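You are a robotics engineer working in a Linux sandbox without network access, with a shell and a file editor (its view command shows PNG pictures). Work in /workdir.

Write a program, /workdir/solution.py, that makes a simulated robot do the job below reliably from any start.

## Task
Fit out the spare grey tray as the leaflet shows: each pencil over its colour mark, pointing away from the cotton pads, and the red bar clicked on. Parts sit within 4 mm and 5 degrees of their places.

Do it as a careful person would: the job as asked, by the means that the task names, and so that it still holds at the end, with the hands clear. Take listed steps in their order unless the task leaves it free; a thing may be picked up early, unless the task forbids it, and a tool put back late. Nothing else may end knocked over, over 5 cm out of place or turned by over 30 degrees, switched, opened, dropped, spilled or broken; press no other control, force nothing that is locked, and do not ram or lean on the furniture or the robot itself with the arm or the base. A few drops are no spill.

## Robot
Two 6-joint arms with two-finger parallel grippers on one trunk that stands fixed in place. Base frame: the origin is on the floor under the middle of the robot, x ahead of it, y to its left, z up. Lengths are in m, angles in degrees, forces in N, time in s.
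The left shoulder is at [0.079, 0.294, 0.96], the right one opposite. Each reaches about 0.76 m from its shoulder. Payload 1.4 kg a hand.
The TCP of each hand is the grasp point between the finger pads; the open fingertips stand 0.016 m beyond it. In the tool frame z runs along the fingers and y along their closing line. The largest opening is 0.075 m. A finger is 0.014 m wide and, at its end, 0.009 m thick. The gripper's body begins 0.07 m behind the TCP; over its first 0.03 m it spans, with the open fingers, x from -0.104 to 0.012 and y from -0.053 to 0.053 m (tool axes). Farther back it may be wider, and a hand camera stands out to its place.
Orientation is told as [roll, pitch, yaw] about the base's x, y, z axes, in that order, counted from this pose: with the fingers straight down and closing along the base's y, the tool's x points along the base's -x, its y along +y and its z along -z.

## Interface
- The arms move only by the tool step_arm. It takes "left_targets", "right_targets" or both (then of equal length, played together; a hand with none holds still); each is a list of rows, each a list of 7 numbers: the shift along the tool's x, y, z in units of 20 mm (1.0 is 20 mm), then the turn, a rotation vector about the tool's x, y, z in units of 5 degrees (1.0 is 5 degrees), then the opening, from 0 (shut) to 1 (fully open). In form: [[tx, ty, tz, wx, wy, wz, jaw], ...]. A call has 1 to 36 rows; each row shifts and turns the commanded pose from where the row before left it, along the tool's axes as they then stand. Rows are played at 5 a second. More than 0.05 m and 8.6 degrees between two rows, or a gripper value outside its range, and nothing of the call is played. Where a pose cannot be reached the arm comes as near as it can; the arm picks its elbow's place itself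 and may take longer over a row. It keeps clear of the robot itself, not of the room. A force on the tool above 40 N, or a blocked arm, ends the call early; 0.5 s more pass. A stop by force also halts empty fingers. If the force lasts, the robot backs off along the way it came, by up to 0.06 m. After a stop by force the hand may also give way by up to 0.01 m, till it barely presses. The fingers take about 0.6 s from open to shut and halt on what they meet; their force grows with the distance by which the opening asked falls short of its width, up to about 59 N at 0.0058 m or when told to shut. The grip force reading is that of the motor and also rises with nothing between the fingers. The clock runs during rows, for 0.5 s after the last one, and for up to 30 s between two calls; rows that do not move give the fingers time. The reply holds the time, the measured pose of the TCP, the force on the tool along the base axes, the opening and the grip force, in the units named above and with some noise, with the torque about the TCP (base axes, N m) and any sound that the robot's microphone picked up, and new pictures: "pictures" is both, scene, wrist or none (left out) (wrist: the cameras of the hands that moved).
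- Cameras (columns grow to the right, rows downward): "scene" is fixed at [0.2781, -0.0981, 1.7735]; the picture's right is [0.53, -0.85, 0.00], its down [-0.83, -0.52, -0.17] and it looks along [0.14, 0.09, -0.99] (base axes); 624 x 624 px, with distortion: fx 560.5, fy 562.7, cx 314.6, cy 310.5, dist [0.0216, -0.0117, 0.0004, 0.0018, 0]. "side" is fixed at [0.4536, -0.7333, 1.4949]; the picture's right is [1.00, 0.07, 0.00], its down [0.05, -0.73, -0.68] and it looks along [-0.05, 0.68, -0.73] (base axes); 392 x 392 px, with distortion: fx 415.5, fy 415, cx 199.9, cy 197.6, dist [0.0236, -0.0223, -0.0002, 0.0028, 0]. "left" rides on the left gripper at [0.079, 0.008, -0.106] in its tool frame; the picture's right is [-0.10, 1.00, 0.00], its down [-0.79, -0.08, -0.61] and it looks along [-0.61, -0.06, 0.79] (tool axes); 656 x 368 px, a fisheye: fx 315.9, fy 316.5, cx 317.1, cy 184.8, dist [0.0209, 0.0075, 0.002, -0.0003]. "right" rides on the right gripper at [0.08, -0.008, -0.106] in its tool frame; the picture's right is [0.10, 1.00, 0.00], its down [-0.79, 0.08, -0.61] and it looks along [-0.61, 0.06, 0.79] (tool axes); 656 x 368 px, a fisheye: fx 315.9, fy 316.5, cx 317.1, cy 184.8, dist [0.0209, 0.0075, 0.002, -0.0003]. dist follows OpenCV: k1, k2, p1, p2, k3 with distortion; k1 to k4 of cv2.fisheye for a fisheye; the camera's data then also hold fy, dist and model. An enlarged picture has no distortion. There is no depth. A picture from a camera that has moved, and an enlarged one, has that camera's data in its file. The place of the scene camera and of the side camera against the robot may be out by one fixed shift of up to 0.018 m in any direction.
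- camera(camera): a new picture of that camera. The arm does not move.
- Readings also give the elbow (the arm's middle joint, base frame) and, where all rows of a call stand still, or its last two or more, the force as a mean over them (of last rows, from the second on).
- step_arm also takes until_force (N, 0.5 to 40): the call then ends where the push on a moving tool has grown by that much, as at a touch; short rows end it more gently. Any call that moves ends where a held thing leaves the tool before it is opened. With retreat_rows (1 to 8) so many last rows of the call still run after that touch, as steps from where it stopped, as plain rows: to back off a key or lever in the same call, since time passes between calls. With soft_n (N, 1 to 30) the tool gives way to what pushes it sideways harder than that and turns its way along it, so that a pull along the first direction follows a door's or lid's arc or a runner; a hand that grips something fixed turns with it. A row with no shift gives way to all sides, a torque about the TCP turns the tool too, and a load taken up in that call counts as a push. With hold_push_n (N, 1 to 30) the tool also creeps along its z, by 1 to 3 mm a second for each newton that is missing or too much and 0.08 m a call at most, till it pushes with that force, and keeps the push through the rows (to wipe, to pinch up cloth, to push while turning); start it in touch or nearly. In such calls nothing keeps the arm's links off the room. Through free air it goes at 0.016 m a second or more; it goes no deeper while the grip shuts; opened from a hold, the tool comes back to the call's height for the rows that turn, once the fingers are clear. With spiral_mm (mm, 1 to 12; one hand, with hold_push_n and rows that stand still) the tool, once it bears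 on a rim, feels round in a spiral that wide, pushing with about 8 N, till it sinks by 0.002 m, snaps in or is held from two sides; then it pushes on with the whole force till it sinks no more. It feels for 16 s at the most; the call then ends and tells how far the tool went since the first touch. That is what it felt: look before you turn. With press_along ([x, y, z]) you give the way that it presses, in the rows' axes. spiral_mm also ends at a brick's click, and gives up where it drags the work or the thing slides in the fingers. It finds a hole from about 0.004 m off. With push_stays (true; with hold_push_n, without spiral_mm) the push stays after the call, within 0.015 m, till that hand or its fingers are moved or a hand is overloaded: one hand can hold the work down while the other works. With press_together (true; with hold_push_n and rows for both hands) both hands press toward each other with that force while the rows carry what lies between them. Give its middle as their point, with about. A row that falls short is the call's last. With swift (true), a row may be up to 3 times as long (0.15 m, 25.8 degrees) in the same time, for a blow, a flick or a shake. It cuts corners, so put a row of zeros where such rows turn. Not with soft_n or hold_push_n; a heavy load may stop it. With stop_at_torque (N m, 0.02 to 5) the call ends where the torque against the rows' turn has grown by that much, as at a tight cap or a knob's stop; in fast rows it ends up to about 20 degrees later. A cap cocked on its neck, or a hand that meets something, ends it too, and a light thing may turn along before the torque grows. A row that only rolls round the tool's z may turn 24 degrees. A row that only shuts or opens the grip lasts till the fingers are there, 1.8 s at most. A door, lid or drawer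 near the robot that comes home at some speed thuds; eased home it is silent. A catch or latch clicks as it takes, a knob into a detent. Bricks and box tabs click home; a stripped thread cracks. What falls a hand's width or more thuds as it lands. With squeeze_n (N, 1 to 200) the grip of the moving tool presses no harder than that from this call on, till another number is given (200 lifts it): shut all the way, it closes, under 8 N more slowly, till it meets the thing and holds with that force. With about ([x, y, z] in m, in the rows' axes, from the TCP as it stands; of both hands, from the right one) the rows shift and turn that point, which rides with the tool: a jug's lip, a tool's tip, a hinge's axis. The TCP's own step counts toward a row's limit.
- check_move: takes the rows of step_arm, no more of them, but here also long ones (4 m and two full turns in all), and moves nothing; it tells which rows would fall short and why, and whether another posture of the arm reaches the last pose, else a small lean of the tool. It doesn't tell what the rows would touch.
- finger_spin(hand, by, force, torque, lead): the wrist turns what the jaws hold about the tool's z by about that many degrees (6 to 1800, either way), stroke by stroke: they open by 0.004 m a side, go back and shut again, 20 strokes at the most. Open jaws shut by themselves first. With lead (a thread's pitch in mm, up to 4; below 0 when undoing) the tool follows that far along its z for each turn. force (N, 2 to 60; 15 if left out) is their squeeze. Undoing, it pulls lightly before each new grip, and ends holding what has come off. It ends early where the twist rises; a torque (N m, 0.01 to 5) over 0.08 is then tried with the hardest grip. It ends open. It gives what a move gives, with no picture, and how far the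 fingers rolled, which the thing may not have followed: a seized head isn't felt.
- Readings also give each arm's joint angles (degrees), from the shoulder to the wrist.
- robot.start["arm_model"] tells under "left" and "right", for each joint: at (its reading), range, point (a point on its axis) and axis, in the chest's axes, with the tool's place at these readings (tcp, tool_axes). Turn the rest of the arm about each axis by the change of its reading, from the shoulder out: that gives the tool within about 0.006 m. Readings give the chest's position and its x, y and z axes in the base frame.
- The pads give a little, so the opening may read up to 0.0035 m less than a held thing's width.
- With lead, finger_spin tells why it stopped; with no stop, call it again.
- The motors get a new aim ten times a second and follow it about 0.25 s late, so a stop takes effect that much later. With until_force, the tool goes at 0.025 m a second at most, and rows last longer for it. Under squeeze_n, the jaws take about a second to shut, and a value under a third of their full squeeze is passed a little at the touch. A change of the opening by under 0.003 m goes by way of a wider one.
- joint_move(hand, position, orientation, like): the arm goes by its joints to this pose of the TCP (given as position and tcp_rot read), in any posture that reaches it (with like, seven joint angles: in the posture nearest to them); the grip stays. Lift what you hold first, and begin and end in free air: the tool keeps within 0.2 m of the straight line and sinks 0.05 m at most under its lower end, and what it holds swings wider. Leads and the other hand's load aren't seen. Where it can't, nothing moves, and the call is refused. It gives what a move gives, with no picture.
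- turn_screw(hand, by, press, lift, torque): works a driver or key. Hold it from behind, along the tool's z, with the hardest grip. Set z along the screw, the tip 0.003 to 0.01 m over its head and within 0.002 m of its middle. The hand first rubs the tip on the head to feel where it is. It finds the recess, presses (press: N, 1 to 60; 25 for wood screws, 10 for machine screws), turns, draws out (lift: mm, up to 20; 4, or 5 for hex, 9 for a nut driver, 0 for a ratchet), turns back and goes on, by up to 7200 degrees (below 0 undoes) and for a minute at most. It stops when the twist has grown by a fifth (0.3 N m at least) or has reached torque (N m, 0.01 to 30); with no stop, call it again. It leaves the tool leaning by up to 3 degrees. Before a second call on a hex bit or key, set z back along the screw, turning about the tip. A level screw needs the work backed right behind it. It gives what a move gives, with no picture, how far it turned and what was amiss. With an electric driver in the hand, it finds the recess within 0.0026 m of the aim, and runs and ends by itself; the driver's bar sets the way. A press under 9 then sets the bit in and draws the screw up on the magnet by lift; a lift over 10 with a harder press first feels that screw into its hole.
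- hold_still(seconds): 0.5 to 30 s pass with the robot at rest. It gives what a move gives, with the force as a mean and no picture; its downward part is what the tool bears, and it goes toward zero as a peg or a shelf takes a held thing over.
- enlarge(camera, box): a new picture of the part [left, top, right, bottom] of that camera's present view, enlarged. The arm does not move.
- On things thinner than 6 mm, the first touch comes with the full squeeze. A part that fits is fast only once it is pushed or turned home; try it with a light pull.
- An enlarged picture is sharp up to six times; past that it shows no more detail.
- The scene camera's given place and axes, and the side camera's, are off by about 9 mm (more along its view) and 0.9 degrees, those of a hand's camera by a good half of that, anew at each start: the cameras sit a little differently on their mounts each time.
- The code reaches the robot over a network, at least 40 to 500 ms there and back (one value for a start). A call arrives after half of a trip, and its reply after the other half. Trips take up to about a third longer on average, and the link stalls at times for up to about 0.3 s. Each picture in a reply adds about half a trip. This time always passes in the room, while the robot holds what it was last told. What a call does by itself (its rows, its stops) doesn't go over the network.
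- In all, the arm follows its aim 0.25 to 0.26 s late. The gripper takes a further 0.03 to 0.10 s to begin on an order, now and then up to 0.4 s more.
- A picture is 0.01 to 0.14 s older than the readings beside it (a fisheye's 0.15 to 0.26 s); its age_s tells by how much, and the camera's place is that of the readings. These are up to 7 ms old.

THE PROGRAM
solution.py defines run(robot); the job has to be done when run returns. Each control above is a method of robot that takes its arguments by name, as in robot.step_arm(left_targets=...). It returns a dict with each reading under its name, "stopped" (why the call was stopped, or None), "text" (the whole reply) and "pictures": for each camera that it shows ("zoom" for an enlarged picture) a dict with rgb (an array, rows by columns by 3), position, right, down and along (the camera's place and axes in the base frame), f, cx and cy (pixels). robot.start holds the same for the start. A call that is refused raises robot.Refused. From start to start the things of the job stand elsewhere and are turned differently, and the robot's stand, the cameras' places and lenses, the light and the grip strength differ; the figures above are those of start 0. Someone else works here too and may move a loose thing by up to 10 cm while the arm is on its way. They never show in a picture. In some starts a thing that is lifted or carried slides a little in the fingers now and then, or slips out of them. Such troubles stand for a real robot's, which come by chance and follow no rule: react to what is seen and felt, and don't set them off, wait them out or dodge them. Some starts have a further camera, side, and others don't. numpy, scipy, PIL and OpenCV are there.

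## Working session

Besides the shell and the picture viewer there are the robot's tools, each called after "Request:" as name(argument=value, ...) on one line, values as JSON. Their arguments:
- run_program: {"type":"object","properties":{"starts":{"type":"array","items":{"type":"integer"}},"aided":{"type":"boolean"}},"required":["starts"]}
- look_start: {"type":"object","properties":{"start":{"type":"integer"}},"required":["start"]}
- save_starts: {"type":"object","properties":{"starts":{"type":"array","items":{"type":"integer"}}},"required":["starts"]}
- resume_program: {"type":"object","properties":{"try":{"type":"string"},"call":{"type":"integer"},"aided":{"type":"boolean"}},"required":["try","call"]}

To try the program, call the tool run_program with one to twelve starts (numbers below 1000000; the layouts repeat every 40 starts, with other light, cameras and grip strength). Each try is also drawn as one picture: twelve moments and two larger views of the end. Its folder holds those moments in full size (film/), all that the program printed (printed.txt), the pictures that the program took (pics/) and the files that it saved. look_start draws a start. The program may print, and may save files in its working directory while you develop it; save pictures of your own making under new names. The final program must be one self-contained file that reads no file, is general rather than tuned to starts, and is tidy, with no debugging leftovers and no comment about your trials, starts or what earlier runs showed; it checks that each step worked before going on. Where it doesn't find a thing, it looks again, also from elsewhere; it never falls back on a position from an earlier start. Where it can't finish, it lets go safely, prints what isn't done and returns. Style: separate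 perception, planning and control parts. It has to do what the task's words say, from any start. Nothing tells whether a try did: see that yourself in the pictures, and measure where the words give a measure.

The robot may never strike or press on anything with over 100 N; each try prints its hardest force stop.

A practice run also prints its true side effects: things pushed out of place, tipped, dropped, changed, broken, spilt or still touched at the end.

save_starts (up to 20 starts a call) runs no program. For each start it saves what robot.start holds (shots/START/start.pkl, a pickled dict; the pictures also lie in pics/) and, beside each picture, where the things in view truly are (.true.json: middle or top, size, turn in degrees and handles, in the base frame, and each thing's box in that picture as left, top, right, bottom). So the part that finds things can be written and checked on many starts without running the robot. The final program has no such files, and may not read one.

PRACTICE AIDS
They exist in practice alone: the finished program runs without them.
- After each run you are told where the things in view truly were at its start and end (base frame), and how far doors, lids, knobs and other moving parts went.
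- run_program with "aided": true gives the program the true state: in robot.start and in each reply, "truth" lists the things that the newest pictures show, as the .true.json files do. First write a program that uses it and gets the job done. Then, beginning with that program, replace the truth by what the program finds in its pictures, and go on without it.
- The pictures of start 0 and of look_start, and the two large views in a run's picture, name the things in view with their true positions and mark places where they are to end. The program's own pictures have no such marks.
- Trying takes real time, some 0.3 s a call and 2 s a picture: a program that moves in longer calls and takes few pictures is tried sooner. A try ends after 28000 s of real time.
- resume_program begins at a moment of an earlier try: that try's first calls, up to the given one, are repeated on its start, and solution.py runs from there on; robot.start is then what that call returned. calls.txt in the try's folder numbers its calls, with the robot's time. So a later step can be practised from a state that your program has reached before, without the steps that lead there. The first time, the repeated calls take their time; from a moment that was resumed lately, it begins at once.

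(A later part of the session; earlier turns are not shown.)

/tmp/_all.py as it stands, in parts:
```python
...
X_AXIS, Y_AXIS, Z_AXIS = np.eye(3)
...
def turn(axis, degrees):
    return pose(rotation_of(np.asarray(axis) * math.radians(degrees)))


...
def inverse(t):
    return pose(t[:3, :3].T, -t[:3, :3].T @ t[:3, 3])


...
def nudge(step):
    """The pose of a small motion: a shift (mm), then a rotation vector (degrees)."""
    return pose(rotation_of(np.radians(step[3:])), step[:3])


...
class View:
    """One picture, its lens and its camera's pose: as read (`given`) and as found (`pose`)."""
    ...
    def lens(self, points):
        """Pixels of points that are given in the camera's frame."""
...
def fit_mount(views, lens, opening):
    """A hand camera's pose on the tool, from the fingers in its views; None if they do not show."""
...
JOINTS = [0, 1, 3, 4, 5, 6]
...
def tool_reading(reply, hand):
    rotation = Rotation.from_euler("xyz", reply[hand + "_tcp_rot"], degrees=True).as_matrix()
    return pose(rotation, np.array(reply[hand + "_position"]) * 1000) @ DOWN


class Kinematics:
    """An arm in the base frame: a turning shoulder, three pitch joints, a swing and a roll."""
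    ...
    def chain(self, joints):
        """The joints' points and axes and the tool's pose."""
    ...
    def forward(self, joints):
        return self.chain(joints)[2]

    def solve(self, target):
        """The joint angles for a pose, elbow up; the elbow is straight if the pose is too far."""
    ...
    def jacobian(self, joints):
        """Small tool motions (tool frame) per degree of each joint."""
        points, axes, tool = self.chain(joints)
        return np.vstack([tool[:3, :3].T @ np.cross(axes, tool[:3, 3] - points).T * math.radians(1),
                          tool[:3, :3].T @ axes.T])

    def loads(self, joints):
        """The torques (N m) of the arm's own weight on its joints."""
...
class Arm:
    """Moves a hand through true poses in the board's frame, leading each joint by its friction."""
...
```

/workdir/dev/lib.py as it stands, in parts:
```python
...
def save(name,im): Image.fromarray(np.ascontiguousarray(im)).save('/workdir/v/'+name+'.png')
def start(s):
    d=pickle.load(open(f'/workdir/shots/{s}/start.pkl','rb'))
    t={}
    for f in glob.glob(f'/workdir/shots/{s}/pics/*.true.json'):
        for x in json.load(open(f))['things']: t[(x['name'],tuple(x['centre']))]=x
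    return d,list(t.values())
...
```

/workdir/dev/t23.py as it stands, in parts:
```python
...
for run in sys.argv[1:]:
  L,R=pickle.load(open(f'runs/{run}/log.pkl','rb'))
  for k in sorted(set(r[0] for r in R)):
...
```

View /workdir/v/a.png

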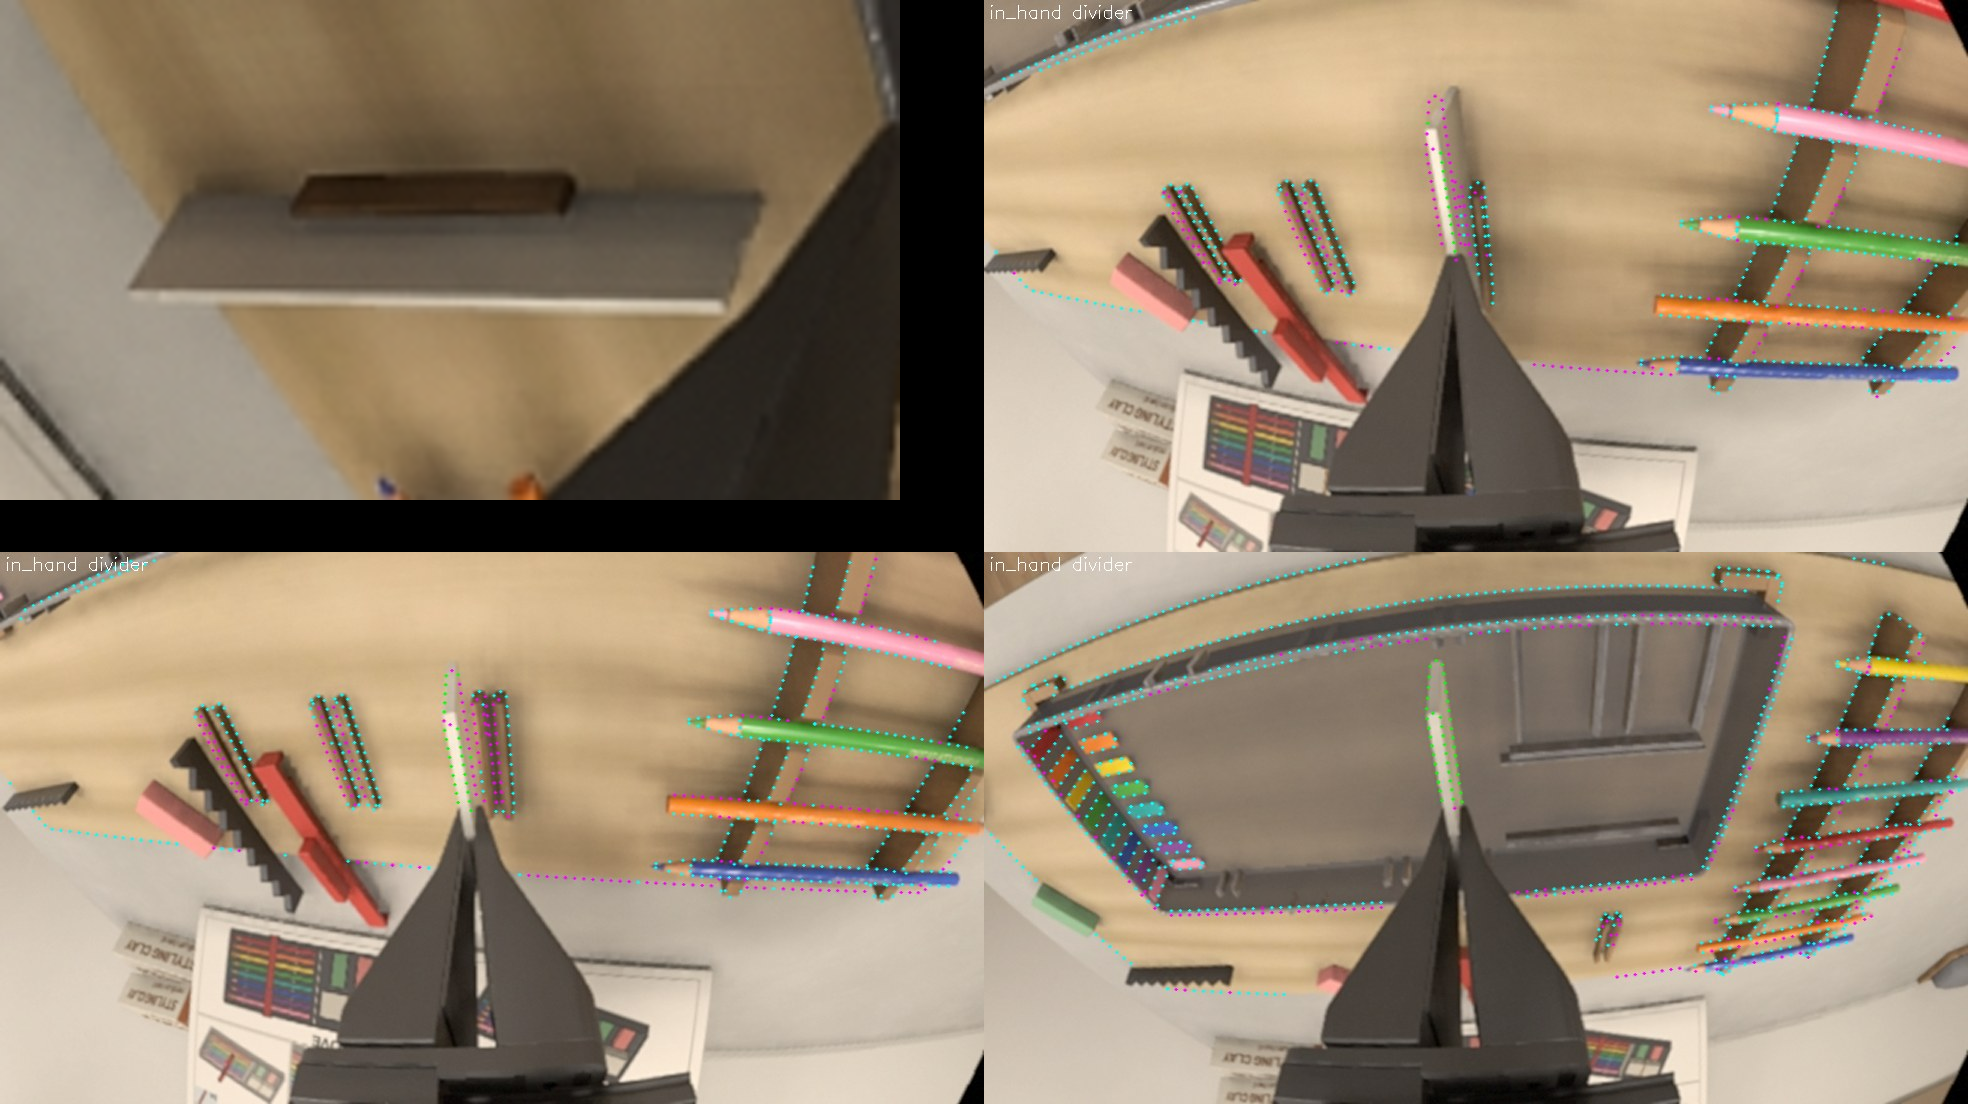

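```bash
cd /workdir; cat > dev/rlib.py <<'E'
exec(open('/workdir/dev/lib.py').read())
def load(run):
    """recorded calls with their pictures"""
    d=f'/workdir/runs/{run}'; R=pickle.load(open(d+'/rec.pkl','rb'))
    files={}
    for f in sorted(glob.glob(d+'/pics/*.png')): files.setdefault(f.split('_')[-1][:-4],[]).append(f)
    for n,k,x in R:
        for c,p in x['pictures'].items():
            p['file']=files[c].pop(0) if files.get(c) else None
    return R
def pic(p): return dict(p,rgb=np.array(Image.open(p['file']).convert('RGB')))
def lags(R):
    st=R[0][2]; K={h:Kinematics(st,h) for h in('left','right')}; cmd={h:tool_reading(st,h) for h in K}; last=dict(cmd); out=[]
    for i,(n,k,x) in enumerate(R[1:],1):
        if n=='joint_move': h=k['hand']; cmd[h]=last[h]; out.append((i,h,None,None,None))
        if n=='step_arm':
            for h in K:
                if h+'_targets' in k:
                    P=[K[h].solve(cmd[h])]
                    for r in k[h+'_targets']:
                        cmd[h]=cmd[h]@nudge(np.r_[np.array(r[:3])*20,np.array(r[3:6])*5]); P.append(K[h].solve(cmd[h]))
                    out.append((i,h,np.array(P),K[h].solve(last[h]),K[h].solve(tool_reading(x,h))))
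        if 'left_position' in x: last={h:tool_reading(x,h) for h in K}
    return K,out
E
cat > dev/t28.py <<'E'
exec(open('/workdir/dev/rlib.py').read())
R=load(sys.argv[1]); K,out=lags(R)
for i,h,P,q0,q1 in out:
    if h!=sys.argv[2]: continue
    if P is None: print(i,'anchor'); continue
    print('%3d n%2d'%(i,len(P)-1),'lag',P[-1]-q1,'moved',(q1-q0)[1:4],'laststep',(P[-1]-P[-2])[1:4],'load',K[h].loads(q1)[1:4],'%.1f'%R[i][2]['time_s'])
E
python dev/t28.py 015_start0 left; cat > dev/t29.py <<'E'
exec(open('/workdir/dev/lib.py').read())
for s in range(0,12):
    d,T=start(s); o=[]
    for h in('left','right'):
        v=View(d['pictures'][h]); lens=inverse(tool_reading(d,h))@v.given; m=fit_mount([v],lens,d[h+'_opening']*1000)
        o.append(None if m is None else (m-lens)[:3,3].round(1))
    print(s,*o,lens[:3,3])
E
python dev/t29.py
```

```text
1 anchor
  2 n22 lag [ 0.15 -0.74 -0.58  0.47 -0.24  0.07] moved [-7.8  -0.51  8.42] laststep [-0.35  0.    0.39] load [5.82 4.83 0.16] 6.2
 11 n19 lag [ 0.02  0.81 -1.08  0.23  0.36  0.5 ] moved [ 4.49 -2.48 -1.74] laststep [ 0.23 -0.16  0.  ] load [6.43 4.84 0.15] 38.3
 12 n14 lag [-0.23  1.15 -1.15  0.02  0.15 -0.67] moved [ 38.88 -34.93 -14.01] laststep [0. 0. 0.] load [11.2   5.11  0.42] 41.8
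 13 n 1 lag [-0.24  1.26 -1.34  0.18  0.16 -0.58] moved [-0.12  0.18 -0.17] laststep [0. 0. 0.] load [11.2   5.11  0.42] 42.6
 14 n 1 lag [-0.24  1.26 -1.34  0.18  0.16 -0.58] moved [0. 0. 0.] laststep [0. 0. 0.] load [11.2   5.11  0.42] 43.6
 15 n10 lag [-0.34  1.54 -0.83  0.24 -0.41 -0.34] moved [ 4.58  1.47 -9.83] laststep [0. 0. 0.] load [11.66  5.19  0.52] 46.7
 16 n 1 lag [-0.32  1.55 -0.92  0.31 -0.4  -0.32] moved [-0.01  0.09 -0.07] laststep [0. 0. 0.] load [11.66  5.19  0.52] 47.5
 17 n17 lag [-0.22 -0.53 -0.35  0.34  0.8   0.58] moved [-12.95  22.57  -2.32] laststep [0. 0. 0.] load [10.15  4.86  0.34] 51.9
 18 n 1 lag [-0.25 -0.59 -0.27  0.25  0.72  0.54] moved [ 0.06 -0.08  0.09] laststep [0. 0. 0.] load [10.15  4.86  0.33] 52.7
 19 n10 lag [ 0.1   1.23 -1.44  0.88 -0.11 -0.23] moved [ 12.65 -18.52   2.45] laststep [0. 0. 0.] load [11.49  5.05  0.41] 56.1
 20 n 1 lag [ 0.07  1.24 -1.48  0.92 -0.23 -0.36] moved [-0.01  0.03 -0.04] laststep [0. 0. 0.] load [11.49  5.05  0.41] 56.9
 21 n15 lag [-0.34 -0.29 -0.09  0.4   0.42  0.22] moved [-43.36  28.66  24.62] laststep [0. 0. 0.] load [6.39 4.83 0.15] 61.3
 22 n19 lag [-0.23 -0.47 -0.34  0.73 -0.23 -0.47] moved [-4.07  3.05  1.01] laststep [-0.22  0.15  0.  ] load [5.83 4.83 0.16] 65.8
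 35 n19 lag [ 0.11  0.92 -1.4   0.46  0.49  0.57] moved [ 4.76 -2.93 -1.54] laststep [ 0.23 -0.17 -0.  ] load [6.46 4.83 0.15] 101.4
 36 n14 lag [-0.01  1.55 -1.51 -0.22 -0.46  0.37] moved [ 49.3  -37.09 -25.44] laststep [0. 0. 0.] load [12.07  5.15  0.49] 105.0
 37 n 1 lag [-0.03  1.64 -1.84  0.27 -0.52  0.16] moved [-0.09  0.33 -0.49] laststep [0. 0. 0.] load [12.06  5.15  0.5 ] 105.8
 38 n 1 lag [-0.02  1.37 -1.53  0.45 -0.28  0.26] moved [ 0.27 -0.31 -0.18] laststep [0. 0. 0.] load [12.09  5.16  0.5 ] 108.8
 39 n 3 lag [ 0.13  1.36 -0.91  0.14 -0.04 -0.21] moved [ 2.3   0.1  -2.71] laststep [ 0.83  0.   -0.87] load [12.21  5.13  0.51] 110.0
 40 n 5 lag [ 0.28  1.36 -0.65  0.32  0.14  0.49] moved [ 1.65  0.86 -2.3 ] laststep [ 0.36  0.13 -0.41] load [12.26  5.09  0.51] 111.7
 41 n 1 lag [ 0.04  0.91 -0.5   0.32  0.18  0.43] moved [ 0.45 -0.15  0.  ] laststep [0. 0. 0.] load [12.27  5.07  0.5 ] 113.0
 42 n 1 lag [ 0.04  0.91 -0.5   0.32  0.18  0.43] moved [0. 0. 0.] laststep [0. 0. 0.] load [12.27  5.07  0.5 ] 113.9
 43 n 2 lag [ 0.01 -1.12 -1.67  1.62  0.12  0.35] moved [-0.11 -0.32  0.39] laststep [-0.3  -0.34  0.64] load [12.27  5.08  0.5 ] 115.4
 44 n 3 lag [-0.01 -1.23 -3.09  3.62  0.06  0.17] moved [-1.31 -1.4   2.2 ] laststep [-0.55 -1.23  1.78] load [12.26  5.14  0.51] 116.6
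45 anchor
 46 n 1 lag [-0.02  0.01  0.09 -0.2   0.07  0.07] moved [-0.01  0.04 -0.03] laststep [0. 0. 0.] load [12.25  5.14  0.51] 118.2
 47 n 1 lag [-0.04  0.15 -0.08 -0.03  0.1   0.05] moved [-0.13  0.16 -0.17] laststep [0. 0. 0.] load [12.25  5.14  0.51] 119.7
 48 n 2 lag [-0.12 -1.74 -0.41  0.07  0.03 -0.04] moved [ 0.04 -4.4   5.3 ] laststep [-0.56 -1.83  2.39] load [12.28  5.17  0.49] 120.7
 49 n 1 lag [-0.05 -1.65  0.58 -0.53  0.1  -0.04] moved [-0.1 -1.   0.6] laststep [0. 0. 0.] load [12.29  5.19  0.5 ] 121.9
 50 n14 lag [-0.07 -0.49  0.49  0.08  0.56 -0.35] moved [-52.64  42.36  23.15] laststep [0. 0. 0.] load [6.42 4.84 0.17] 125.5
 51 n19 lag [-0.51 -0.6   0.54 -0.08 -0.16 -0.76] moved [-4.22  2.94  1.48] laststep [-0.22  0.19  0.  ] load [5.83 4.83 0.16] 129.9
 58 n19 lag [ 0.19  0.23 -0.21 -0.2   0.21  0.39] moved [ 5.31 -2.96 -1.68] laststep [0.23 0.   0.  ] load [6.55 4.83 0.15] 138.6
 59 n14 lag [ 0.37  1.1  -1.09 -0.22 -0.4   0.67] moved [ 49.58 -37.87 -25.49] laststep [0. 0. 0.] load [12.15  5.17  0.5 ] 142.2
 60 n 1 lag [ 0.37  1.1  -1.09 -0.22 -0.4   0.67] moved [0. 0. 0.] laststep [0. 0. 0.] load [12.15  5.17  0.5 ] 143.0
 61 n 1 lag [ 0.24  0.97 -0.91  0.46 -0.3   0.27] moved [ 0.13 -0.18 -0.68] laststep [0. 0. 0.] load [12.18  5.18  0.52] 147.6
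 62 n 3 lag [ 0.39  0.86 -0.13 -0.41  0.34  0.38] moved [ 1.95  1.46 -2.41] laststep [ 0.61  0.27 -0.84] load [12.23  5.12  0.5 ] 148.8
 63 n 4 lag [ 0.31  0.23 -0.01 -0.49 -0.54  0.  ] moved [-0.08 -0.48 -0.49] laststep [-0.   0.  -0.4] load [12.26  5.15  0.52] 150.2
 64 n 4 lag [ 0.27  0.86  0.17 -0.09  0.4   0.15] moved [ 1.6   0.52 -2.11] laststep [ 0.36  0.21 -0.44] load [12.32  5.12  0.52] 151.6
 65 n 1 lag [ 0.28  0.3   1.17 -1.57 -0.69  0.51] moved [ 0.56 -1.    1.47] laststep [0. 0. 0.] load [12.33  5.1   0.5 ] 153.8
 66 n 1 lag [ 0.28  0.3   1.18 -1.58 -0.69  0.51] moved [-0.01 -0.01  0.02] laststep [0. 0. 0.] load [12.33  5.1   0.5 ] 154.7
 67 n 2 lag [ 0.07 -1.38  0.09 -0.56 -0.15  0.27] moved [-0.06 -1.82  1.92] laststep [-0.28 -0.37  0.65] load [12.36  5.13  0.5 ] 155.7
 68 n 3 lag [ 0.07 -1.38 -0.21  0.14  0.06  0.07] moved [-0.97 -4.74  5.36] laststep [-0.38 -1.53  1.92] load [12.36  5.19  0.51] 156.9
 69 n 1 lag [ 0.11 -1.41 -0.18  0.13  0.07  0.1 ] moved [ 0.03 -0.03  0.01] laststep [0. 0. 0.] load [12.37  5.19  0.51] 157.7
 70 n11 lag [0.06 1.05 0.11 0.22 0.48 0.45] moved [-18.73  32.15  -6.22] laststep [ 1.31  2.12 -3.43] load [10.55  4.82  0.33] 161.3
 71 n 1 lag [0.07 1.07 0.07 0.24 0.48 0.46] moved [-0.02  0.03 -0.02] laststep [0. 0. 0.] load [10.55  4.82  0.33] 162.1
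 72 n 2 lag [ 0.38 -1.82  0.89 -0.78  0.67  0.37] moved [-1.3   4.85 -5.38] laststep [-1.01  2.76 -2.97] load [10.38  4.77  0.38] 164.1
 73 n 4 lag [ 0.03  0.02 -0.29 -0.53 -0.55 -0.03] moved [-0.06  0.04  0.07] laststep [ 0.  -0.  -0.4] load [10.37  4.77  0.38] 165.6
 74 n 4 lag [ 0.    0.02 -0.2  -0.64 -0.38 -0.04] moved [-0.06 -0.05  0.02] laststep [ 0.  -0.  -0.4] load [10.37  4.77  0.38] 166.9
 75 n 4 lag [ 0.05 -0.01 -0.25 -0.13  0.51  0.01] moved [-0.04  0.   -0.57] laststep [-0.   0.  -0.4] load [10.39  4.79  0.4 ] 168.4
 76 n 4 lag [ 0.05 -0.1  -0.17  0.39  0.15 -0.04] moved [ 0.06 -0.08  0.23] laststep [0.  0.  0.4] load [10.39  4.78  0.39] 169.8
 77 n 4 lag [ 0.07 -0.06 -0.02 -0.28 -0.01  0.02] moved [ 0.02 -0.23  0.77] laststep [-0.   0.   0.4] load [10.38  4.78  0.38] 171.2
 78 n 4 lag [ 0.07  0.02 -0.24 -0.33  0.14 -0.01] moved [-0.06 -0.01 -0.36] laststep [ 0.  -0.  -0.4] load [10.39  4.79  0.39] 172.6
 79 n18 lag [-0.48  2.48  0.69 -0.58 -0.85 -0.78] moved [ 3.9  -1.99 -0.99] laststep [ 0.26  0.16 -0.41] load [10.67  4.71  0.36] 176.9
 80 n 1 lag [-0.21  0.82  0.26 -0.54 -0.43 -0.25] moved [ 1.65  0.44 -0.05] laststep [0. 0. 0.] load [10.7   4.59  0.31] 178.2
 81 n 2 lag [-0.09 -0.64 -0.72  0.1  -0.08  0.02] moved [-4.02 -3.36  6.75] laststep [-1.63 -1.78  3.42] load [10.56  4.82  0.33] 179.8
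 82 n 1 lag [ 0.01 -0.63 -0.59  0.17 -0.02  0.04] moved [-0.02 -0.13 -0.07] laststep [0. 0. 0.] load [10.57  4.83  0.33] 181.0
0 [9.6 3.9 3.2] [10.   2.5  0.2] [  79.01   -8.61 -105.  ]
1 [ 3.3 -0.2  2.6] [  2.1   2.7 -11.8] [  79.92   -7.2  -104.7 ]
2 [-7.2 -6.2  5.6] [ 2.1 -0.5 -5.2] [  80.12   -7.07 -105.09]
3 [1.8 3.8 1.2] [-3.7 -1.5  7.8] [  78.82   -8.   -105.19]
4 [ 5.7  3.5 -5.3] [-3.9 -0.2  6.3] [  78.36   -7.67 -105.15]
5 [ 4.9  2.9 -7.2] [ 5.7 -5.   0.1] [  78.58   -7.39 -105.14]
6 [ 3.2 -0.1 -1.5] [-10.7  -1.7  17.7] [  79.88   -8.48 -105.47]
7 [-1.5 -3.1  4.7] [ 3.1 -0.3 -7.2] [  79.93   -7.06 -105.43]
8 [ 4.1 -1.2 -3.7] [ 3.2  3.1 -0.6] [  79.97   -8.57 -105.24]
9 [ 0.7 -0.8 -3.3] [ 4.4  1.8 -0.8] [  78.89   -7.61 -105.34]
10 [ 6.  -0.4  0.2] [  4.8 -12.4  -5.8] [  79.23   -7.98 -105.35]
11 [-4.4 -3.8 -0.6] [-1.7 -0.3 -2.8] [  79.67   -6.92 -105.29]
```

```bash
cd /workdir; cat > dev/t30.py <<'E'
exec(open('/workdir/dev/rlib.py').read())
def lags2(R,mode):
    st=R[0][2]; K={h:Kinematics(st,h) for h in('left','right')}; cmd={h:tool_reading(st,h) for h in K}; last=dict(cmd); out=[]; way={h:np.zeros(6) for h in K}
    for i,(n,k,x) in enumerate(R[1:],1):
        if n=='joint_move': h=k['hand']; cmd[h]=last[h]
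        if n=='step_arm':
            for h in K:
                if h+'_targets' in k:
                    P=[K[h].solve(cmd[h])]
                    for r in k[h+'_targets']:
                        r=np.array(r)
                        if mode in(2,3): r=r.round(mode)
                        s=np.r_[r[:3]*20,r[3:6]*5]
                        cmd[h]=cmd[h]@nudge(s); P.append(K[h].solve(cmd[h]))
                    q1=K[h].solve(tool_reading(x,h))
                    if len(P)>9 and not x['stopped']: out.append((i,h,P[-1]-q1,np.sign(P[-2]-P[-5]),cmd[h][:3,3]-tool_reading(x,h)[:3,3]))
        if 'left_position' in x: last={h:tool_reading(x,h) for h in K}
    return out
for run in ('013_start0','014_start0','015_start0'):
  R=load(run)
  for mode in (0,2,3):
    o=lags2(R,mode); L=np.array([x[2] for x in o]); Wy=np.array([x[3] for x in o])
    print(run,mode,np.sqrt(((L-Wy*Arm.FRICTION)**2).mean(0)),(L-Wy*Arm.FRICTION).mean(0))
for x in lags2(R,0): print(x[0],x[1][0],x[2]-x[3]*Arm.FRICTION,x[4])
print(R[1][2]['text'][:600]); print(R[0][2]['left_position'],R[1][2]['left_position'],R[44][2]['left_position'],R[45][2]['left_position'],R[45][2]['text'][:300])
E
python dev/t30.py
```

```text
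013_start0 0 [0.23 0.42 0.71 0.38 0.28 0.2 ] [-0.09  0.17 -0.52  0.24  0.12  0.05]
013_start0 2 [0.33 0.58 1.27 0.88 0.38 0.31] [-0.06  0.2  -0.86  0.64  0.05  0.1 ]
013_start0 3 [0.24 0.43 0.74 0.38 0.31 0.21] [-0.11  0.19 -0.54  0.25  0.12  0.07]
014_start0 0 [0.3  0.6  0.64 0.39 0.33 0.21] [-0.12  0.24 -0.46  0.13  0.17 -0.01]
014_start0 2 [0.3  0.73 0.8  0.55 0.44 0.29] [ 0.13  0.25 -0.62  0.4   0.03 -0.03]
014_start0 3 [0.27 0.61 0.68 0.39 0.35 0.18] [-0.11  0.27 -0.5   0.14  0.16  0.03]
015_start0 0 [0.23 0.65 0.61 0.36 0.29 0.22] [-0.08  0.32 -0.41  0.15  0.12  0.01]
015_start0 2 [0.35 0.7  0.83 0.65 0.45 0.33] [-0.11  0.3  -0.51  0.35  0.   -0.01]
015_start0 3 [0.25 0.65 0.66 0.37 0.39 0.22] [-0.09  0.34 -0.43  0.15  0.06  0.01]
2 l [ 0.45  0.06 -0.16  0.17  0.16  0.45] [ 1.44 -0.5   5.55]
4 r [ 0.24 -0.36 -0.02 -0.01  0.35  0.24] [ 0.34 -0.81 -0.02]
11 l [-0.28  0.01 -0.66  0.53  0.36  0.12] [3.77 0.32 0.39]
12 l [-0.53  0.35 -0.73  0.32  0.55 -0.29] [ 4.23 -0.99 -4.12]
15 l [-0.04  0.74 -1.25  0.54 -0.01  0.04] [ 1.54  1.34 -9.21]
17 l [ 0.08  0.27 -0.77  0.64  0.4   0.2 ] [3.96 1.14 5.13]
19 l [-0.2   0.43 -1.02  0.58  0.29  0.15] [-0.46 -1.03 -3.69]
21 l [-0.04  0.51 -0.51  0.1   0.02 -0.16] [-1.33  2.82  1.94]
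22 l [ 0.07  0.33 -0.76  0.43 -0.23 -0.09] [-0.73 -2.22  3.77]
23 r [ 0.22 -0.24 -0.27  0.12 -0.06  0.36] [ 3.62  2.4  -0.24]
24 r [-0.38  0.29 -0.63  0.18  0.67 -0.14] [ 1.14 -1.19 -5.  ]
27 r [-0.03 -0.03 -0.08 -0.21 -0.12  0.14] [ 0.08 -2.6  -5.51]
29 r [-0.25  0.01 -0.27 -0.01  0.02 -0.14] [ 0.4   1.74 -2.54]
31 r [-0.16 -0.05  0.29 -0.47 -0.11 -0.19] [ 2.44 -2.59  2.09]
33 r [-0.02 -0.28  0.17  0.07 -0.07 -0.15] [-1.28 -2.44  6.12]
34 r [-0.06  1.06 -0.7  -0.07  0.31 -0.14] [-1.74 -0.28  0.13]
35 l [-0.19  0.12 -0.98  0.76  0.49  0.19] [4.09 0.21 1.15]
36 l [-0.31  0.75 -1.09  0.08 -0.06 -0.01] [ 3.07 -3.12 -5.98]
50 l [ 0.23  0.31  0.07 -0.22  0.16  0.03] [-2.4   2.4   0.48]
51 l [-0.21  0.2   0.12 -0.38 -0.16 -0.38] [-2.4  -2.17  0.48]
58 l [-0.11 -0.57  0.21  0.1   0.21  0.01] [ 1.73 -0.75 -0.49]
59 l [ 0.07  0.3  -0.67  0.08 -0.    0.29] [ 0.61 -5.79 -4.05]
70 l [-0.24  1.85 -0.31  0.52  0.08  0.07] [-1.9   3.46 -8.41]
79 l [-0.18  1.68  0.27 -0.28 -0.45 -0.4 ] [ -5.06   8.46 -21.17]
time_s: 1.2
left_position: [0.3421, 0.2002, 0.9656]
left_tcp_rot: [0.6, -0.3, -0.1]
left_wrist_force: [0.4, 0.7, 1.1]
left_wrist_torque: [0.03, -0.01, 0.03]
left_opening: 0.0749
left_grip_force: 0.1
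left_joint angles: [17.3, 15.0, 0.0, 90.8, 74.1, 90.6, 17.2]
left_elbow: [0.1444, 0.2739, 1.2111]
right_position: [0.2807, -0.4398, 0.9651]
right_tcp_rot: [-0.6, 0.3, -0.3]
right_wrist_force: [-1.0, -0.3, 0.8]
right_wrist_torque: [-0.01, 0.0, -0.01]
right_opening: 0.0753
right_grip_force: 0.0
right_joint angles: [-27.5, 6.0, 0.0, 101.7, 72.3, 90.7, -27.2]
right_elbow: [0.1024, -0.324, 1.2229]
chest
[0.3421, 0.1999, 0.9656] [0.3421, 0.2002, 0.9656] [0.5117, 0.0292, 0.7918] [0.5112, 0.029, 0.7924] time_s: 117.5
left_position: [0.5112, 0.029, 0.7924]
left_tcp_rot: [-13.7, -8.0, 2.6]
left_wrist_force: [-0.2, 0.8, -0.5]
left_wrist_torque: [-0.02, -0.03, 0.02]
left_opening: 0.0002
left_grip_force: 0.0
left_joint angles: [26.1, 64.3, 0.0, 49.5, 52.6, 81.8, 28.8]
left_elbow: [0.295, 0.1826, 1.0742]
```

```bash
cd /workdir; cat > dev/t31.py <<'E'
exec(open('/workdir/dev/rlib.py').read())
for run in ('013_start0','015_start0'):
  R=load(run); K={h:Kinematics(R[0][2],h) for h in('left','right')}
  for i in (0,1,2,3,4,11,12,13,14,44,45,46):
    x=R[i][2]
    if 'left_position' not in x: continue
    o=[]
    for h in K:
        q=K[h].solve(tool_reading(x,h)); o+=[np.array(x[h+'_elbow'])*1000-K[h].chain(q)[0][2],np.array(x[h+'_joint angles'])[JOINTS]-q]
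    print(i,R[i][0],*o)
print(R[1][1],R[45][1])
for i in (44,45): print(R[i][2]['text'][-400:])
E
python dev/t31.py
```

```text
0 start [0.69 0.85 0.5 ] [ 0.06 -0.03  0.1  -0.03  0.03 -0.04] [ 0.15 -1.88  0.58] [ 0.02 -0.    0.01 -0.1   0.03  0.02]
1 joint_move [-0.05  0.36 -3.69] [-0.03 -0.04  0.11 -0.06 -0.06 -0.03] [ 0.02 -1.85  0.6 ] [-0.01 -0.03  0.04 -0.01  0.03 -0.01]
2 step_arm [ 0.69 -0.33 -0.21] [ 0.02 -0.09  0.14 -0.06  0.    0.02] [ 0.02 -1.85  0.6 ] [-0.01 -0.03  0.04 -0.01  0.03 -0.01]
3 joint_move [ 0.71 -0.01 -0.25] [-0.06 -0.02  0.08  0.04  0.   -0.06] [ 0.02 -1.85  0.6 ] [-0.01 -0.03  0.04 -0.01  0.03 -0.01]
4 step_arm [ 0.73 -0.02 -0.25] [-0.04 -0.02  0.11  0.01  0.   -0.04] [ 0.45 -0.43  1.39] [-0.04 -0.05  0.03  0.02 -0.   -0.04]
11 step_arm [-0.66  1.08 -1.14] [ 0.01  0.    0.08 -0.07  0.02  0.01] [-0.91  1.6   1.01] [-0.   -0.05  0.02  0.03 -0.   -0.  ]
12 step_arm [ 0.92  2.65 -1.79] [-0.05  0.18 -0.15  0.15 -0.04  0.04] [-0.89  1.61  1.01] [ 0.02 -0.05  0.05  0.01 -0.    0.02]
13 step_arm [ 0.85  2.64 -1.75] [-0.03  0.07 -0.11  0.02  0.07  0.06] [-0.91  1.61  1.01] [-0.   -0.05  0.05  0.01 -0.   -0.  ]
14 step_arm [ 0.82  2.72 -1.65] [-0.04  0.14 -0.06 -0.    0.07  0.05] [-0.91  1.71  1.03] [-0.   -0.08  0.07  0.   -0.   -0.  ]
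0 start [0.69 0.85 0.5 ] [ 0.06 -0.03  0.1  -0.03  0.03 -0.04] [ 0.15 -1.88  0.58] [ 0.02 -0.    0.01 -0.1   0.03  0.02]
1 joint_move [-0.05  0.36 -3.69] [-0.03 -0.04  0.11 -0.06 -0.06 -0.03] [ 0.02 -1.85  0.6 ] [-0.01 -0.03  0.04 -0.01  0.03 -0.01]
2 step_arm [ 0.82 -0.01 -0.12] [ 0.05 -0.03  0.12 -0.09 -0.    0.05] [ 0.02 -1.85  0.6 ] [-0.01 -0.03  0.04 -0.01  0.03 -0.01]
3 joint_move [ 0.79 -0.11 -0.11] [-0.09 -0.06  0.15 -0.09  0.    0.01] [ 0.02 -1.85  0.6 ] [-0.01 -0.03  0.04 -0.01  0.03 -0.01]
4 step_arm [ 0.85  0.28 -0.16] [-0.01 -0.07  0.11 -0.04  0.    0.09] [-1.71 -1.14 -0.51] [ 0.    0.01  0.03 -0.04 -0.    0.  ]
11 step_arm [-2.08  1.66  1.52] [ 0.02  0.03 -0.01  0.   -0.09  0.02] [-1.57 -0.14 -0.37] [ 0.04 -0.01 -0.04 -0.05 -0.    0.04]
12 step_arm [-2.99 -2.16  0.37] [-0.02 -0.04  0.12 -0.09 -0.   -0.03] [-1.55 -0.44 -0.42] [ 0.06  0.05 -0.07  0.02 -0.    0.06]
13 step_arm [-2.76 -2.42 -0.04] [ 0.07  0.07 -0.06  0.07  0.02  0.06] [-1.57 -0.44 -0.42] [ 0.04  0.05 -0.07  0.02 -0.    0.04]
14 step_arm [-2.76 -2.42 -0.04] [ 0.07  0.07 -0.06  0.07  0.02  0.06] [-1.57 -0.44 -0.42] [ 0.04  0.05 -0.07  0.02 -0.    0.04]
44 step_arm [ 3.18 -3.82  0.3 ] [ 0.02 -0.11  0.2  -0.12  0.04  0.01] [-0.82  1.19 -0.86] [-0.02 -0.02  0.07 -0.05 -0.   -0.02]
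45 joint_move [ 3.24 -3.71  0.28] [-0.01 -0.1   0.23 -0.14  0.01  0.07] [-0.82  1.19 -0.86] [-0.02 -0.02  0.07 -0.05 -0.   -0.02]
46 step_arm [ 3.24 -3.75  0.24] [-0.   -0.09  0.18 -0.11  0.01  0.08] [-0.82  1.19 -0.86] [-0.02 -0.02  0.07 -0.05 -0.   -0.02]
{'hand': 'left', 'position': [0.3421, 0.1999, 0.9656], 'orientation': [0.5000000000000001, -0.29999999999999405, -0.10000000000000002]} {'hand': 'left', 'position': [0.5117, 0.0292, 0.7918], 'orientation': [-13.700000000000001, -8.099999999999993, 2.6999999999999997]}
53
right_grip_force: 0.1
right_joint angles: [-90.0, 6.1, 0.0, 90.7, 82.6, 90.1, 0.1]
right_elbow: [0.0592, -0.3471, 1.2214]
left joints allow a turn about the tool's z of: [150.0, -90.0]
chest position: [0.0, -0.0001, 0.9598]
chest axes: [[1.0, 0.0, 0.0001], [0.0, 1.0, 0.0], [-0.0001, 0.0, 1.0]]
stopped in row 3 (left hand): the held thing left the tool; the commanded pose is now the measured one

right_position: [0.0599, -0.5571, 1.0124]
right_tcp_rot: [-0.1, -0.6, -90.1]
right_wrist_force: [-0.4, 0.1, -0.6]
right_wrist_torque: [0.02, 0.0, -0.02]
right_opening: 0.0753
right_grip_force: 0.1
right_joint angles: [-90.0, 6.1, 0.0, 90.7, 82.6, 90.1, 0.1]
right_elbow: [0.0592, -0.3471, 1.2214]
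chest position: [0.0, -0.0001, 0.9598]
chest axes: [[1.0, 0.0, 0.0], [0.0, 1.0, 0.0], [0.0, 0.0, 1.0]]
```

```bash
cd /workdir; cat > dev/t32.py <<'E'
exec(open('/workdir/dev/rlib.py').read())
D=[]
for run in ('011_start0','011_start3','012_start0','012_start3'):
    try: L=pickle.load(open(f'runs/{run}/log.pkl','rb'))
    except Exception as e: print(run,e); continue
    L=L[0] if isinstance(L,tuple) else L
    d,_=start(int(run.split('start')[1])); K={h:Kinematics(d,h) for h in('left','right')}
    for h in K:
        S=[(x[1],x[2],x[3],x[4],K[h].loads(x[1]),x[7] if len(x)>7 else 0) for x in L if x[0]==h]
        D.append((run+h,S))
pickle.dump(D,open('/tmp/lagdata.pkl','wb'))
W=1500;H=130; im=np.full((H*3*len(D),W,3),255,np.uint8)
for k,(n,S) in enumerate(D):
    print(n,len(S))
    for jj,j in enumerate((1,2,3)):
        y0=(k*3+jj)*H+H//2; im[y0]=200; im[y0-30,::4]=150; im[y0+30,::4]=150; cv2.putText(im,n+' j%d'%j,(0,y0-50),0,.4,(0,0,0))
        for i,(q,w,r,l,ld,nr) in enumerate(S):
            if r[j]>.5: cv2.circle(im,(int(10+i*(W-20)/len(S)),int(y0-30*l[j])),2 if r[j]<3 else 4,(255,0,0) if w[j]>0 else (0,0,255),-1)
save('a',im[-H*12:])
E
python dev/t32.py
```

```text
011_start0left 110
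011_start0right 110
011_start3left 110
011_start3right 110
012_start0left 109
012_start0right 98
012_start3left 107
012_start3right 111
```

View /workdir/v/a.png

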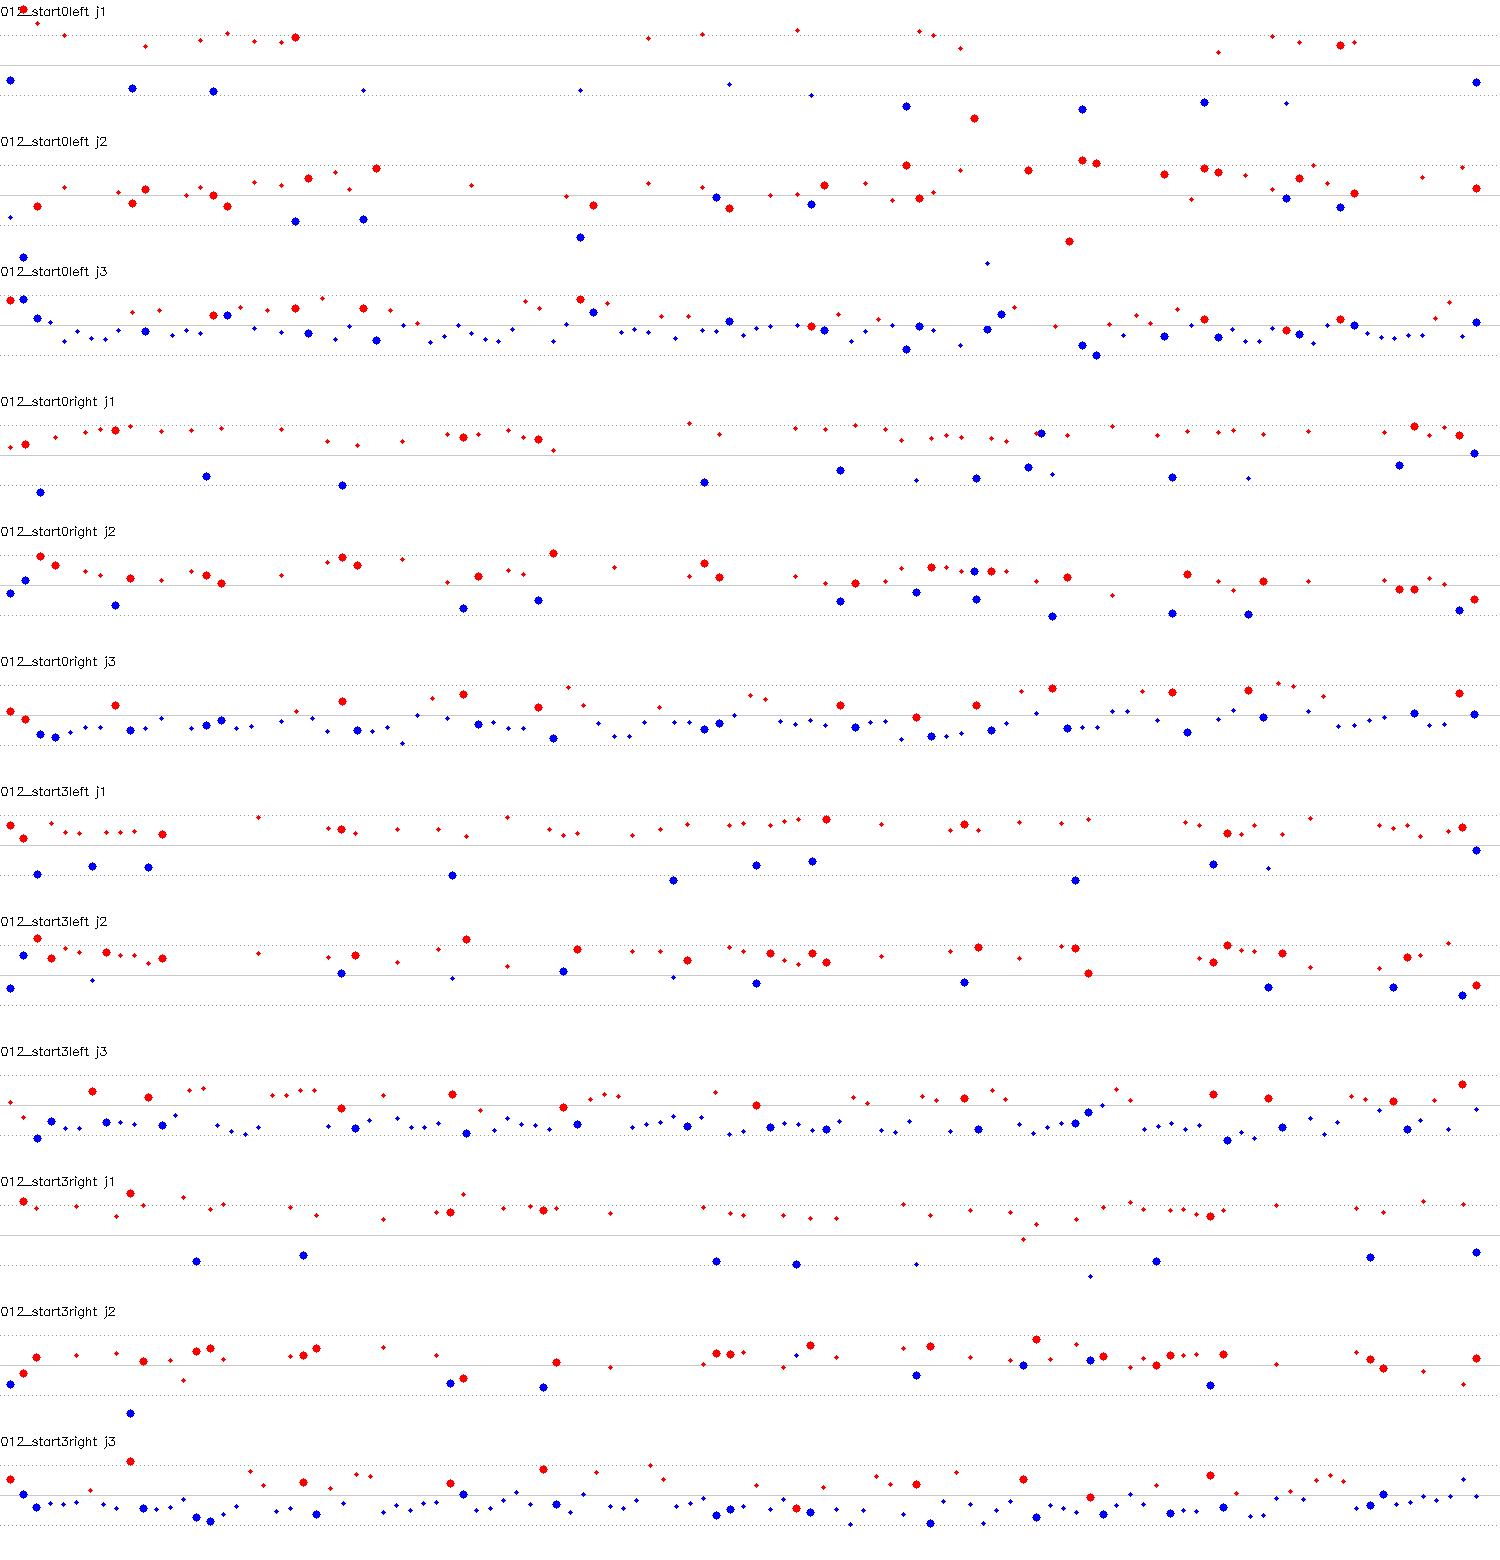

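```bash
cd /workdir; cat > dev/t33.py <<'E'
exec(open('/workdir/dev/rlib.py').read())
from scipy.optimize import minimize
D=[]
def feats(K,q):
    J=K.jacobian(q); t=K.forward(q); rad=turn(Z_AXIS,q[0])[:3,0]
    return np.linalg.solve(J,np.vstack([t[:3,:3].T@np.column_stack([rad,Z_AXIS]),np.zeros((3,2))])),np.abs(K.loads(q))
for run in ('011_start0','011_start3','012_start0','012_start3'):
    L=pickle.load(open(f'runs/{run}/log.pkl','rb')); L=L[0] if isinstance(L,tuple) else L
    d,_=start(int(run.split('start')[1])); K={h:Kinematics(d,h) for h in('left','right')}
    for h in K:
        S=[];q0=None
        for x in L:
            if x[0]!=h: continue
            tr=0 if q0 is None else np.linalg.norm(x[1]-q0); q0=x[1]
            S.append((x[2],x[3],x[4],*feats(K[h],x[1]),tr,K[h].jacobian(x[1])))
        D.append(S)
def ev(p,verbose=False):
    p=np.exp(p); tot=0;n=0;E=[];F=[]
    for S in D:
        x=np.r_[np.zeros(8),.3,.1,.42,.3,.4,.38,.07]; P=np.diag(np.r_[[p[0]]*6,p[1],p[1],[p[2]]*6,.02]**2)
        for w,r,l,C,ld,tr,J in S:
            P=P+np.diag(np.r_[[p[3]]*6,p[4],p[5],[p[6]]*6,0]**2)*(p[7]+min(tr,60)/30)
            H=np.c_[np.eye(6),C,np.diag(w),w*ld*np.eye(6)[1]]; m=r>.5
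            if not m.any(): continue
            e=(l-H@x); E.append(np.where(m,e,np.nan)); H=H[m]; e=e[m]
            Sg=H@P@H.T+np.diag((np.array([p[8],p[9],p[10],p[11],p[12],p[12]])[m])**2)+p[13]**2*np.outer(C[m,0],C[m,0])
            Si=np.linalg.inv(Sg); d2=e@Si@e; tot+=np.linalg.slogdet(Sg)[1]/2+4*np.log1p(d2/6); n+=m.sum()
            G=P@H.T@Si/(1+max(0,d2-8)/8); x=x+G@e; P=P-G@H@P
        F.append(x)
    if verbose: E=np.array(E); print('mad',np.nanmedian(np.abs(E),0)*1.48,'rms',np.sqrt(np.nanmean(E**2,0))); print(np.array(F))
    return tot/n
p0=np.log([.3,2,.1,.03,.3,.3,.01,.2,.12,.15,.15,.15,.15,.3]); print(ev(p0,True))
r=minimize(ev,p0,method='L-BFGS-B',options=dict(maxiter=15,eps=1e-3)); print(np.exp(r.x).round(3).tolist(),ev(r.x,True))
E
OMP_NUM_THREADS=1 python dev/t33.py
```

```text
Traceback (most recent call last):
  File "/workdir/dev/t33.py", line 15, in <module>
    S.append((x[2],x[3],x[4],*feats(K[h],x[1]),tr,K[h].jacobian(x[1])))
                              ~~~~~^^^^^^^^^^^
  File "/workdir/dev/t33.py", line 5, in feats
    J=K.jacobian(q); t=K.forward(q); rad=turn(Z_AXIS,q[0])[:3,0]
                                                     ~^^^
TypeError: 'int' object is not subscriptable
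```

```bash
cd /workdir; grep -n "LOG.append" runs/011_start0/solution.py runs/012_start0/solution.py
```

```text
runs/012_start0/solution.py:1187:        LOG.append((self.hand, joints, way, run, aim - self.model.joints, self.bias.copy(), self.friction.copy(), len(path)))
```

```bash
cd /workdir; python - <<'E'
s=open('dev/t33.py').read()
s=s.replace("('011_start0','011_start3','012_start0','012_start3')","('012_start0','012_start3')")
s=s.replace("def ev(","""for run in ('013_start0','014_start0'):
    K,out=lags(load(run))
    for h in K:
        S=[]
        for i,hh,P,q0,q1 in out:
            if hh!=h or P is None or len(P)<3: continue
            d=np.diff(P,axis=0); w=np.sign(q1-q0); tail=np.sign(P[-2]-P[max(0,len(P)-5)])
            S.append((w,np.abs(q1-q0)*(w==tail),P[-1]-q1,*feats(K[h],q1),np.linalg.norm(q1-q0),0))
        D.append(S)
def ev(""")
open('dev/t33.py','w').write(s)
E
OMP_NUM_THREADS=1 python dev/t33.py
```

```text
mad [0.21 0.25 0.35 0.25 0.16 0.22] rms [2.32e-01 6.98e+14 1.38e+15 5.47e+14 1.80e-01 2.49e-01]
[[-0.02 -0.24  0.12  0.02  0.01 -0.04 -0.89  0.42  0.26  0.15  0.46  0.29  0.44  0.43  0.08]
 [ 0.08 -0.09 -0.34  0.35 -0.   -0.12  0.78 -0.51  0.26  0.1   0.52  0.46  0.43  0.38  0.08]
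 [ 0.14 -0.16  0.04 -0.1   0.1   0.02 -1.93  1.06  0.21  0.18  0.49  0.47  0.47  0.47  0.07]
 [-0.15 -0.29 -0.09  0.27 -0.13 -0.18  1.54 -0.46  0.21  0.17  0.42  0.41  0.49  0.39  0.07]
 [-0.13  0.   -0.39  0.25  0.09  0.08  0.54  0.32  0.19  0.14  0.38  0.17  0.38  0.36  0.07]
 [-0.03 -0.04 -0.13  0.09  0.08 -0.07  0.81  0.69  0.28  0.12  0.38  0.3   0.3   0.44  0.07]
 [-0.17  0.07 -0.64  0.24  0.02 -0.02  0.98 -1.53  0.12  0.09  0.38  0.26  0.36  0.27  0.08]
 [-0.01  0.03 -0.36  0.02  0.11 -0.01  0.02  0.26  0.25  0.07  0.46  0.4   0.31  0.4   0.07]]
-0.8297909935003581Traceback (most recent call last):
  File "/workdir/dev/t33.py", line 42, in <module>
    r=minimize(ev,p0,method='L-BFGS-B',options=dict(maxiter=15,eps=1e-3)); print(np.exp(r.x).round(3).tolist(),ev(r.x,True))
    res = _minimize_lbfgsb(fun, x0, args, jac, bounds,
                           callback=callback, **options)
    sf = _prepare_scalar_function(fun, x0, jac=jac, args=args, epsilon=eps,
                                  bounds=bounds,
                                  finite_diff_rel_step=finite_diff_rel_step,
                                  workers=workers)
    sf = ScalarFunction(fun, x0, args, grad, hess,
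                        finite_diff_rel_step, bounds, epsilon=epsilon,
                        workers=workers)
    self._update_grad()
    ~~~~~~~~~~~~~~~~~^^
    self.g = self._wrapped_grad(self.x, f0=self.f)
             ~~~~~~~~~~~~~~~~~~^^^^^^^^^^^^^^^^^^^
    g, dct = approx_derivative(
             ~~~~~~~~~~~~~~~~~^
        self.fun,
        ^^^^^^^^^
    ...<2 lines>...
        **self.finite_diff_options,
        ^^^^^^^^^^^^^^^^^^^^^^^^^^^
    )
    ^
    J, _nfev = _dense_difference(fun_wrapped, x0, f0, h,
               ~~~~~~~~~~~~~~~~~^^^^^^^^^^^^^^^^^^^^^^^^
                             use_one_sided, method,
                             ^^^^^^^^^^^^^^^^^^^^^^
                             mf)
                             ^^^
    df = [f_eval - f0 for f_eval in f_evals]
                                    ^^^^^^^
    f = np.atleast_1d(self.fun(x, *self.args, **self.kwargs))
                      ~~~~~~~~^^^^^^^^^^^^^^^^^^^^^^^^^^^^^^
    fx = self.f(np.copy(x), *self.args)
  File "/workdir/dev/t33.py", line 36, in ev
    Si=np.linalg.inv(Sg); d2=e@Si@e; tot+=np.linalg.slogdet(Sg)[1]/2+4*np.log1p(d2/6); n+=m.sum()
    ainv = _umath_linalg.inv(a, signature=signature)
    raise LinAlgError("Singular matrix")
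numpy.linalg.LinAlgError: Singular matrix
```

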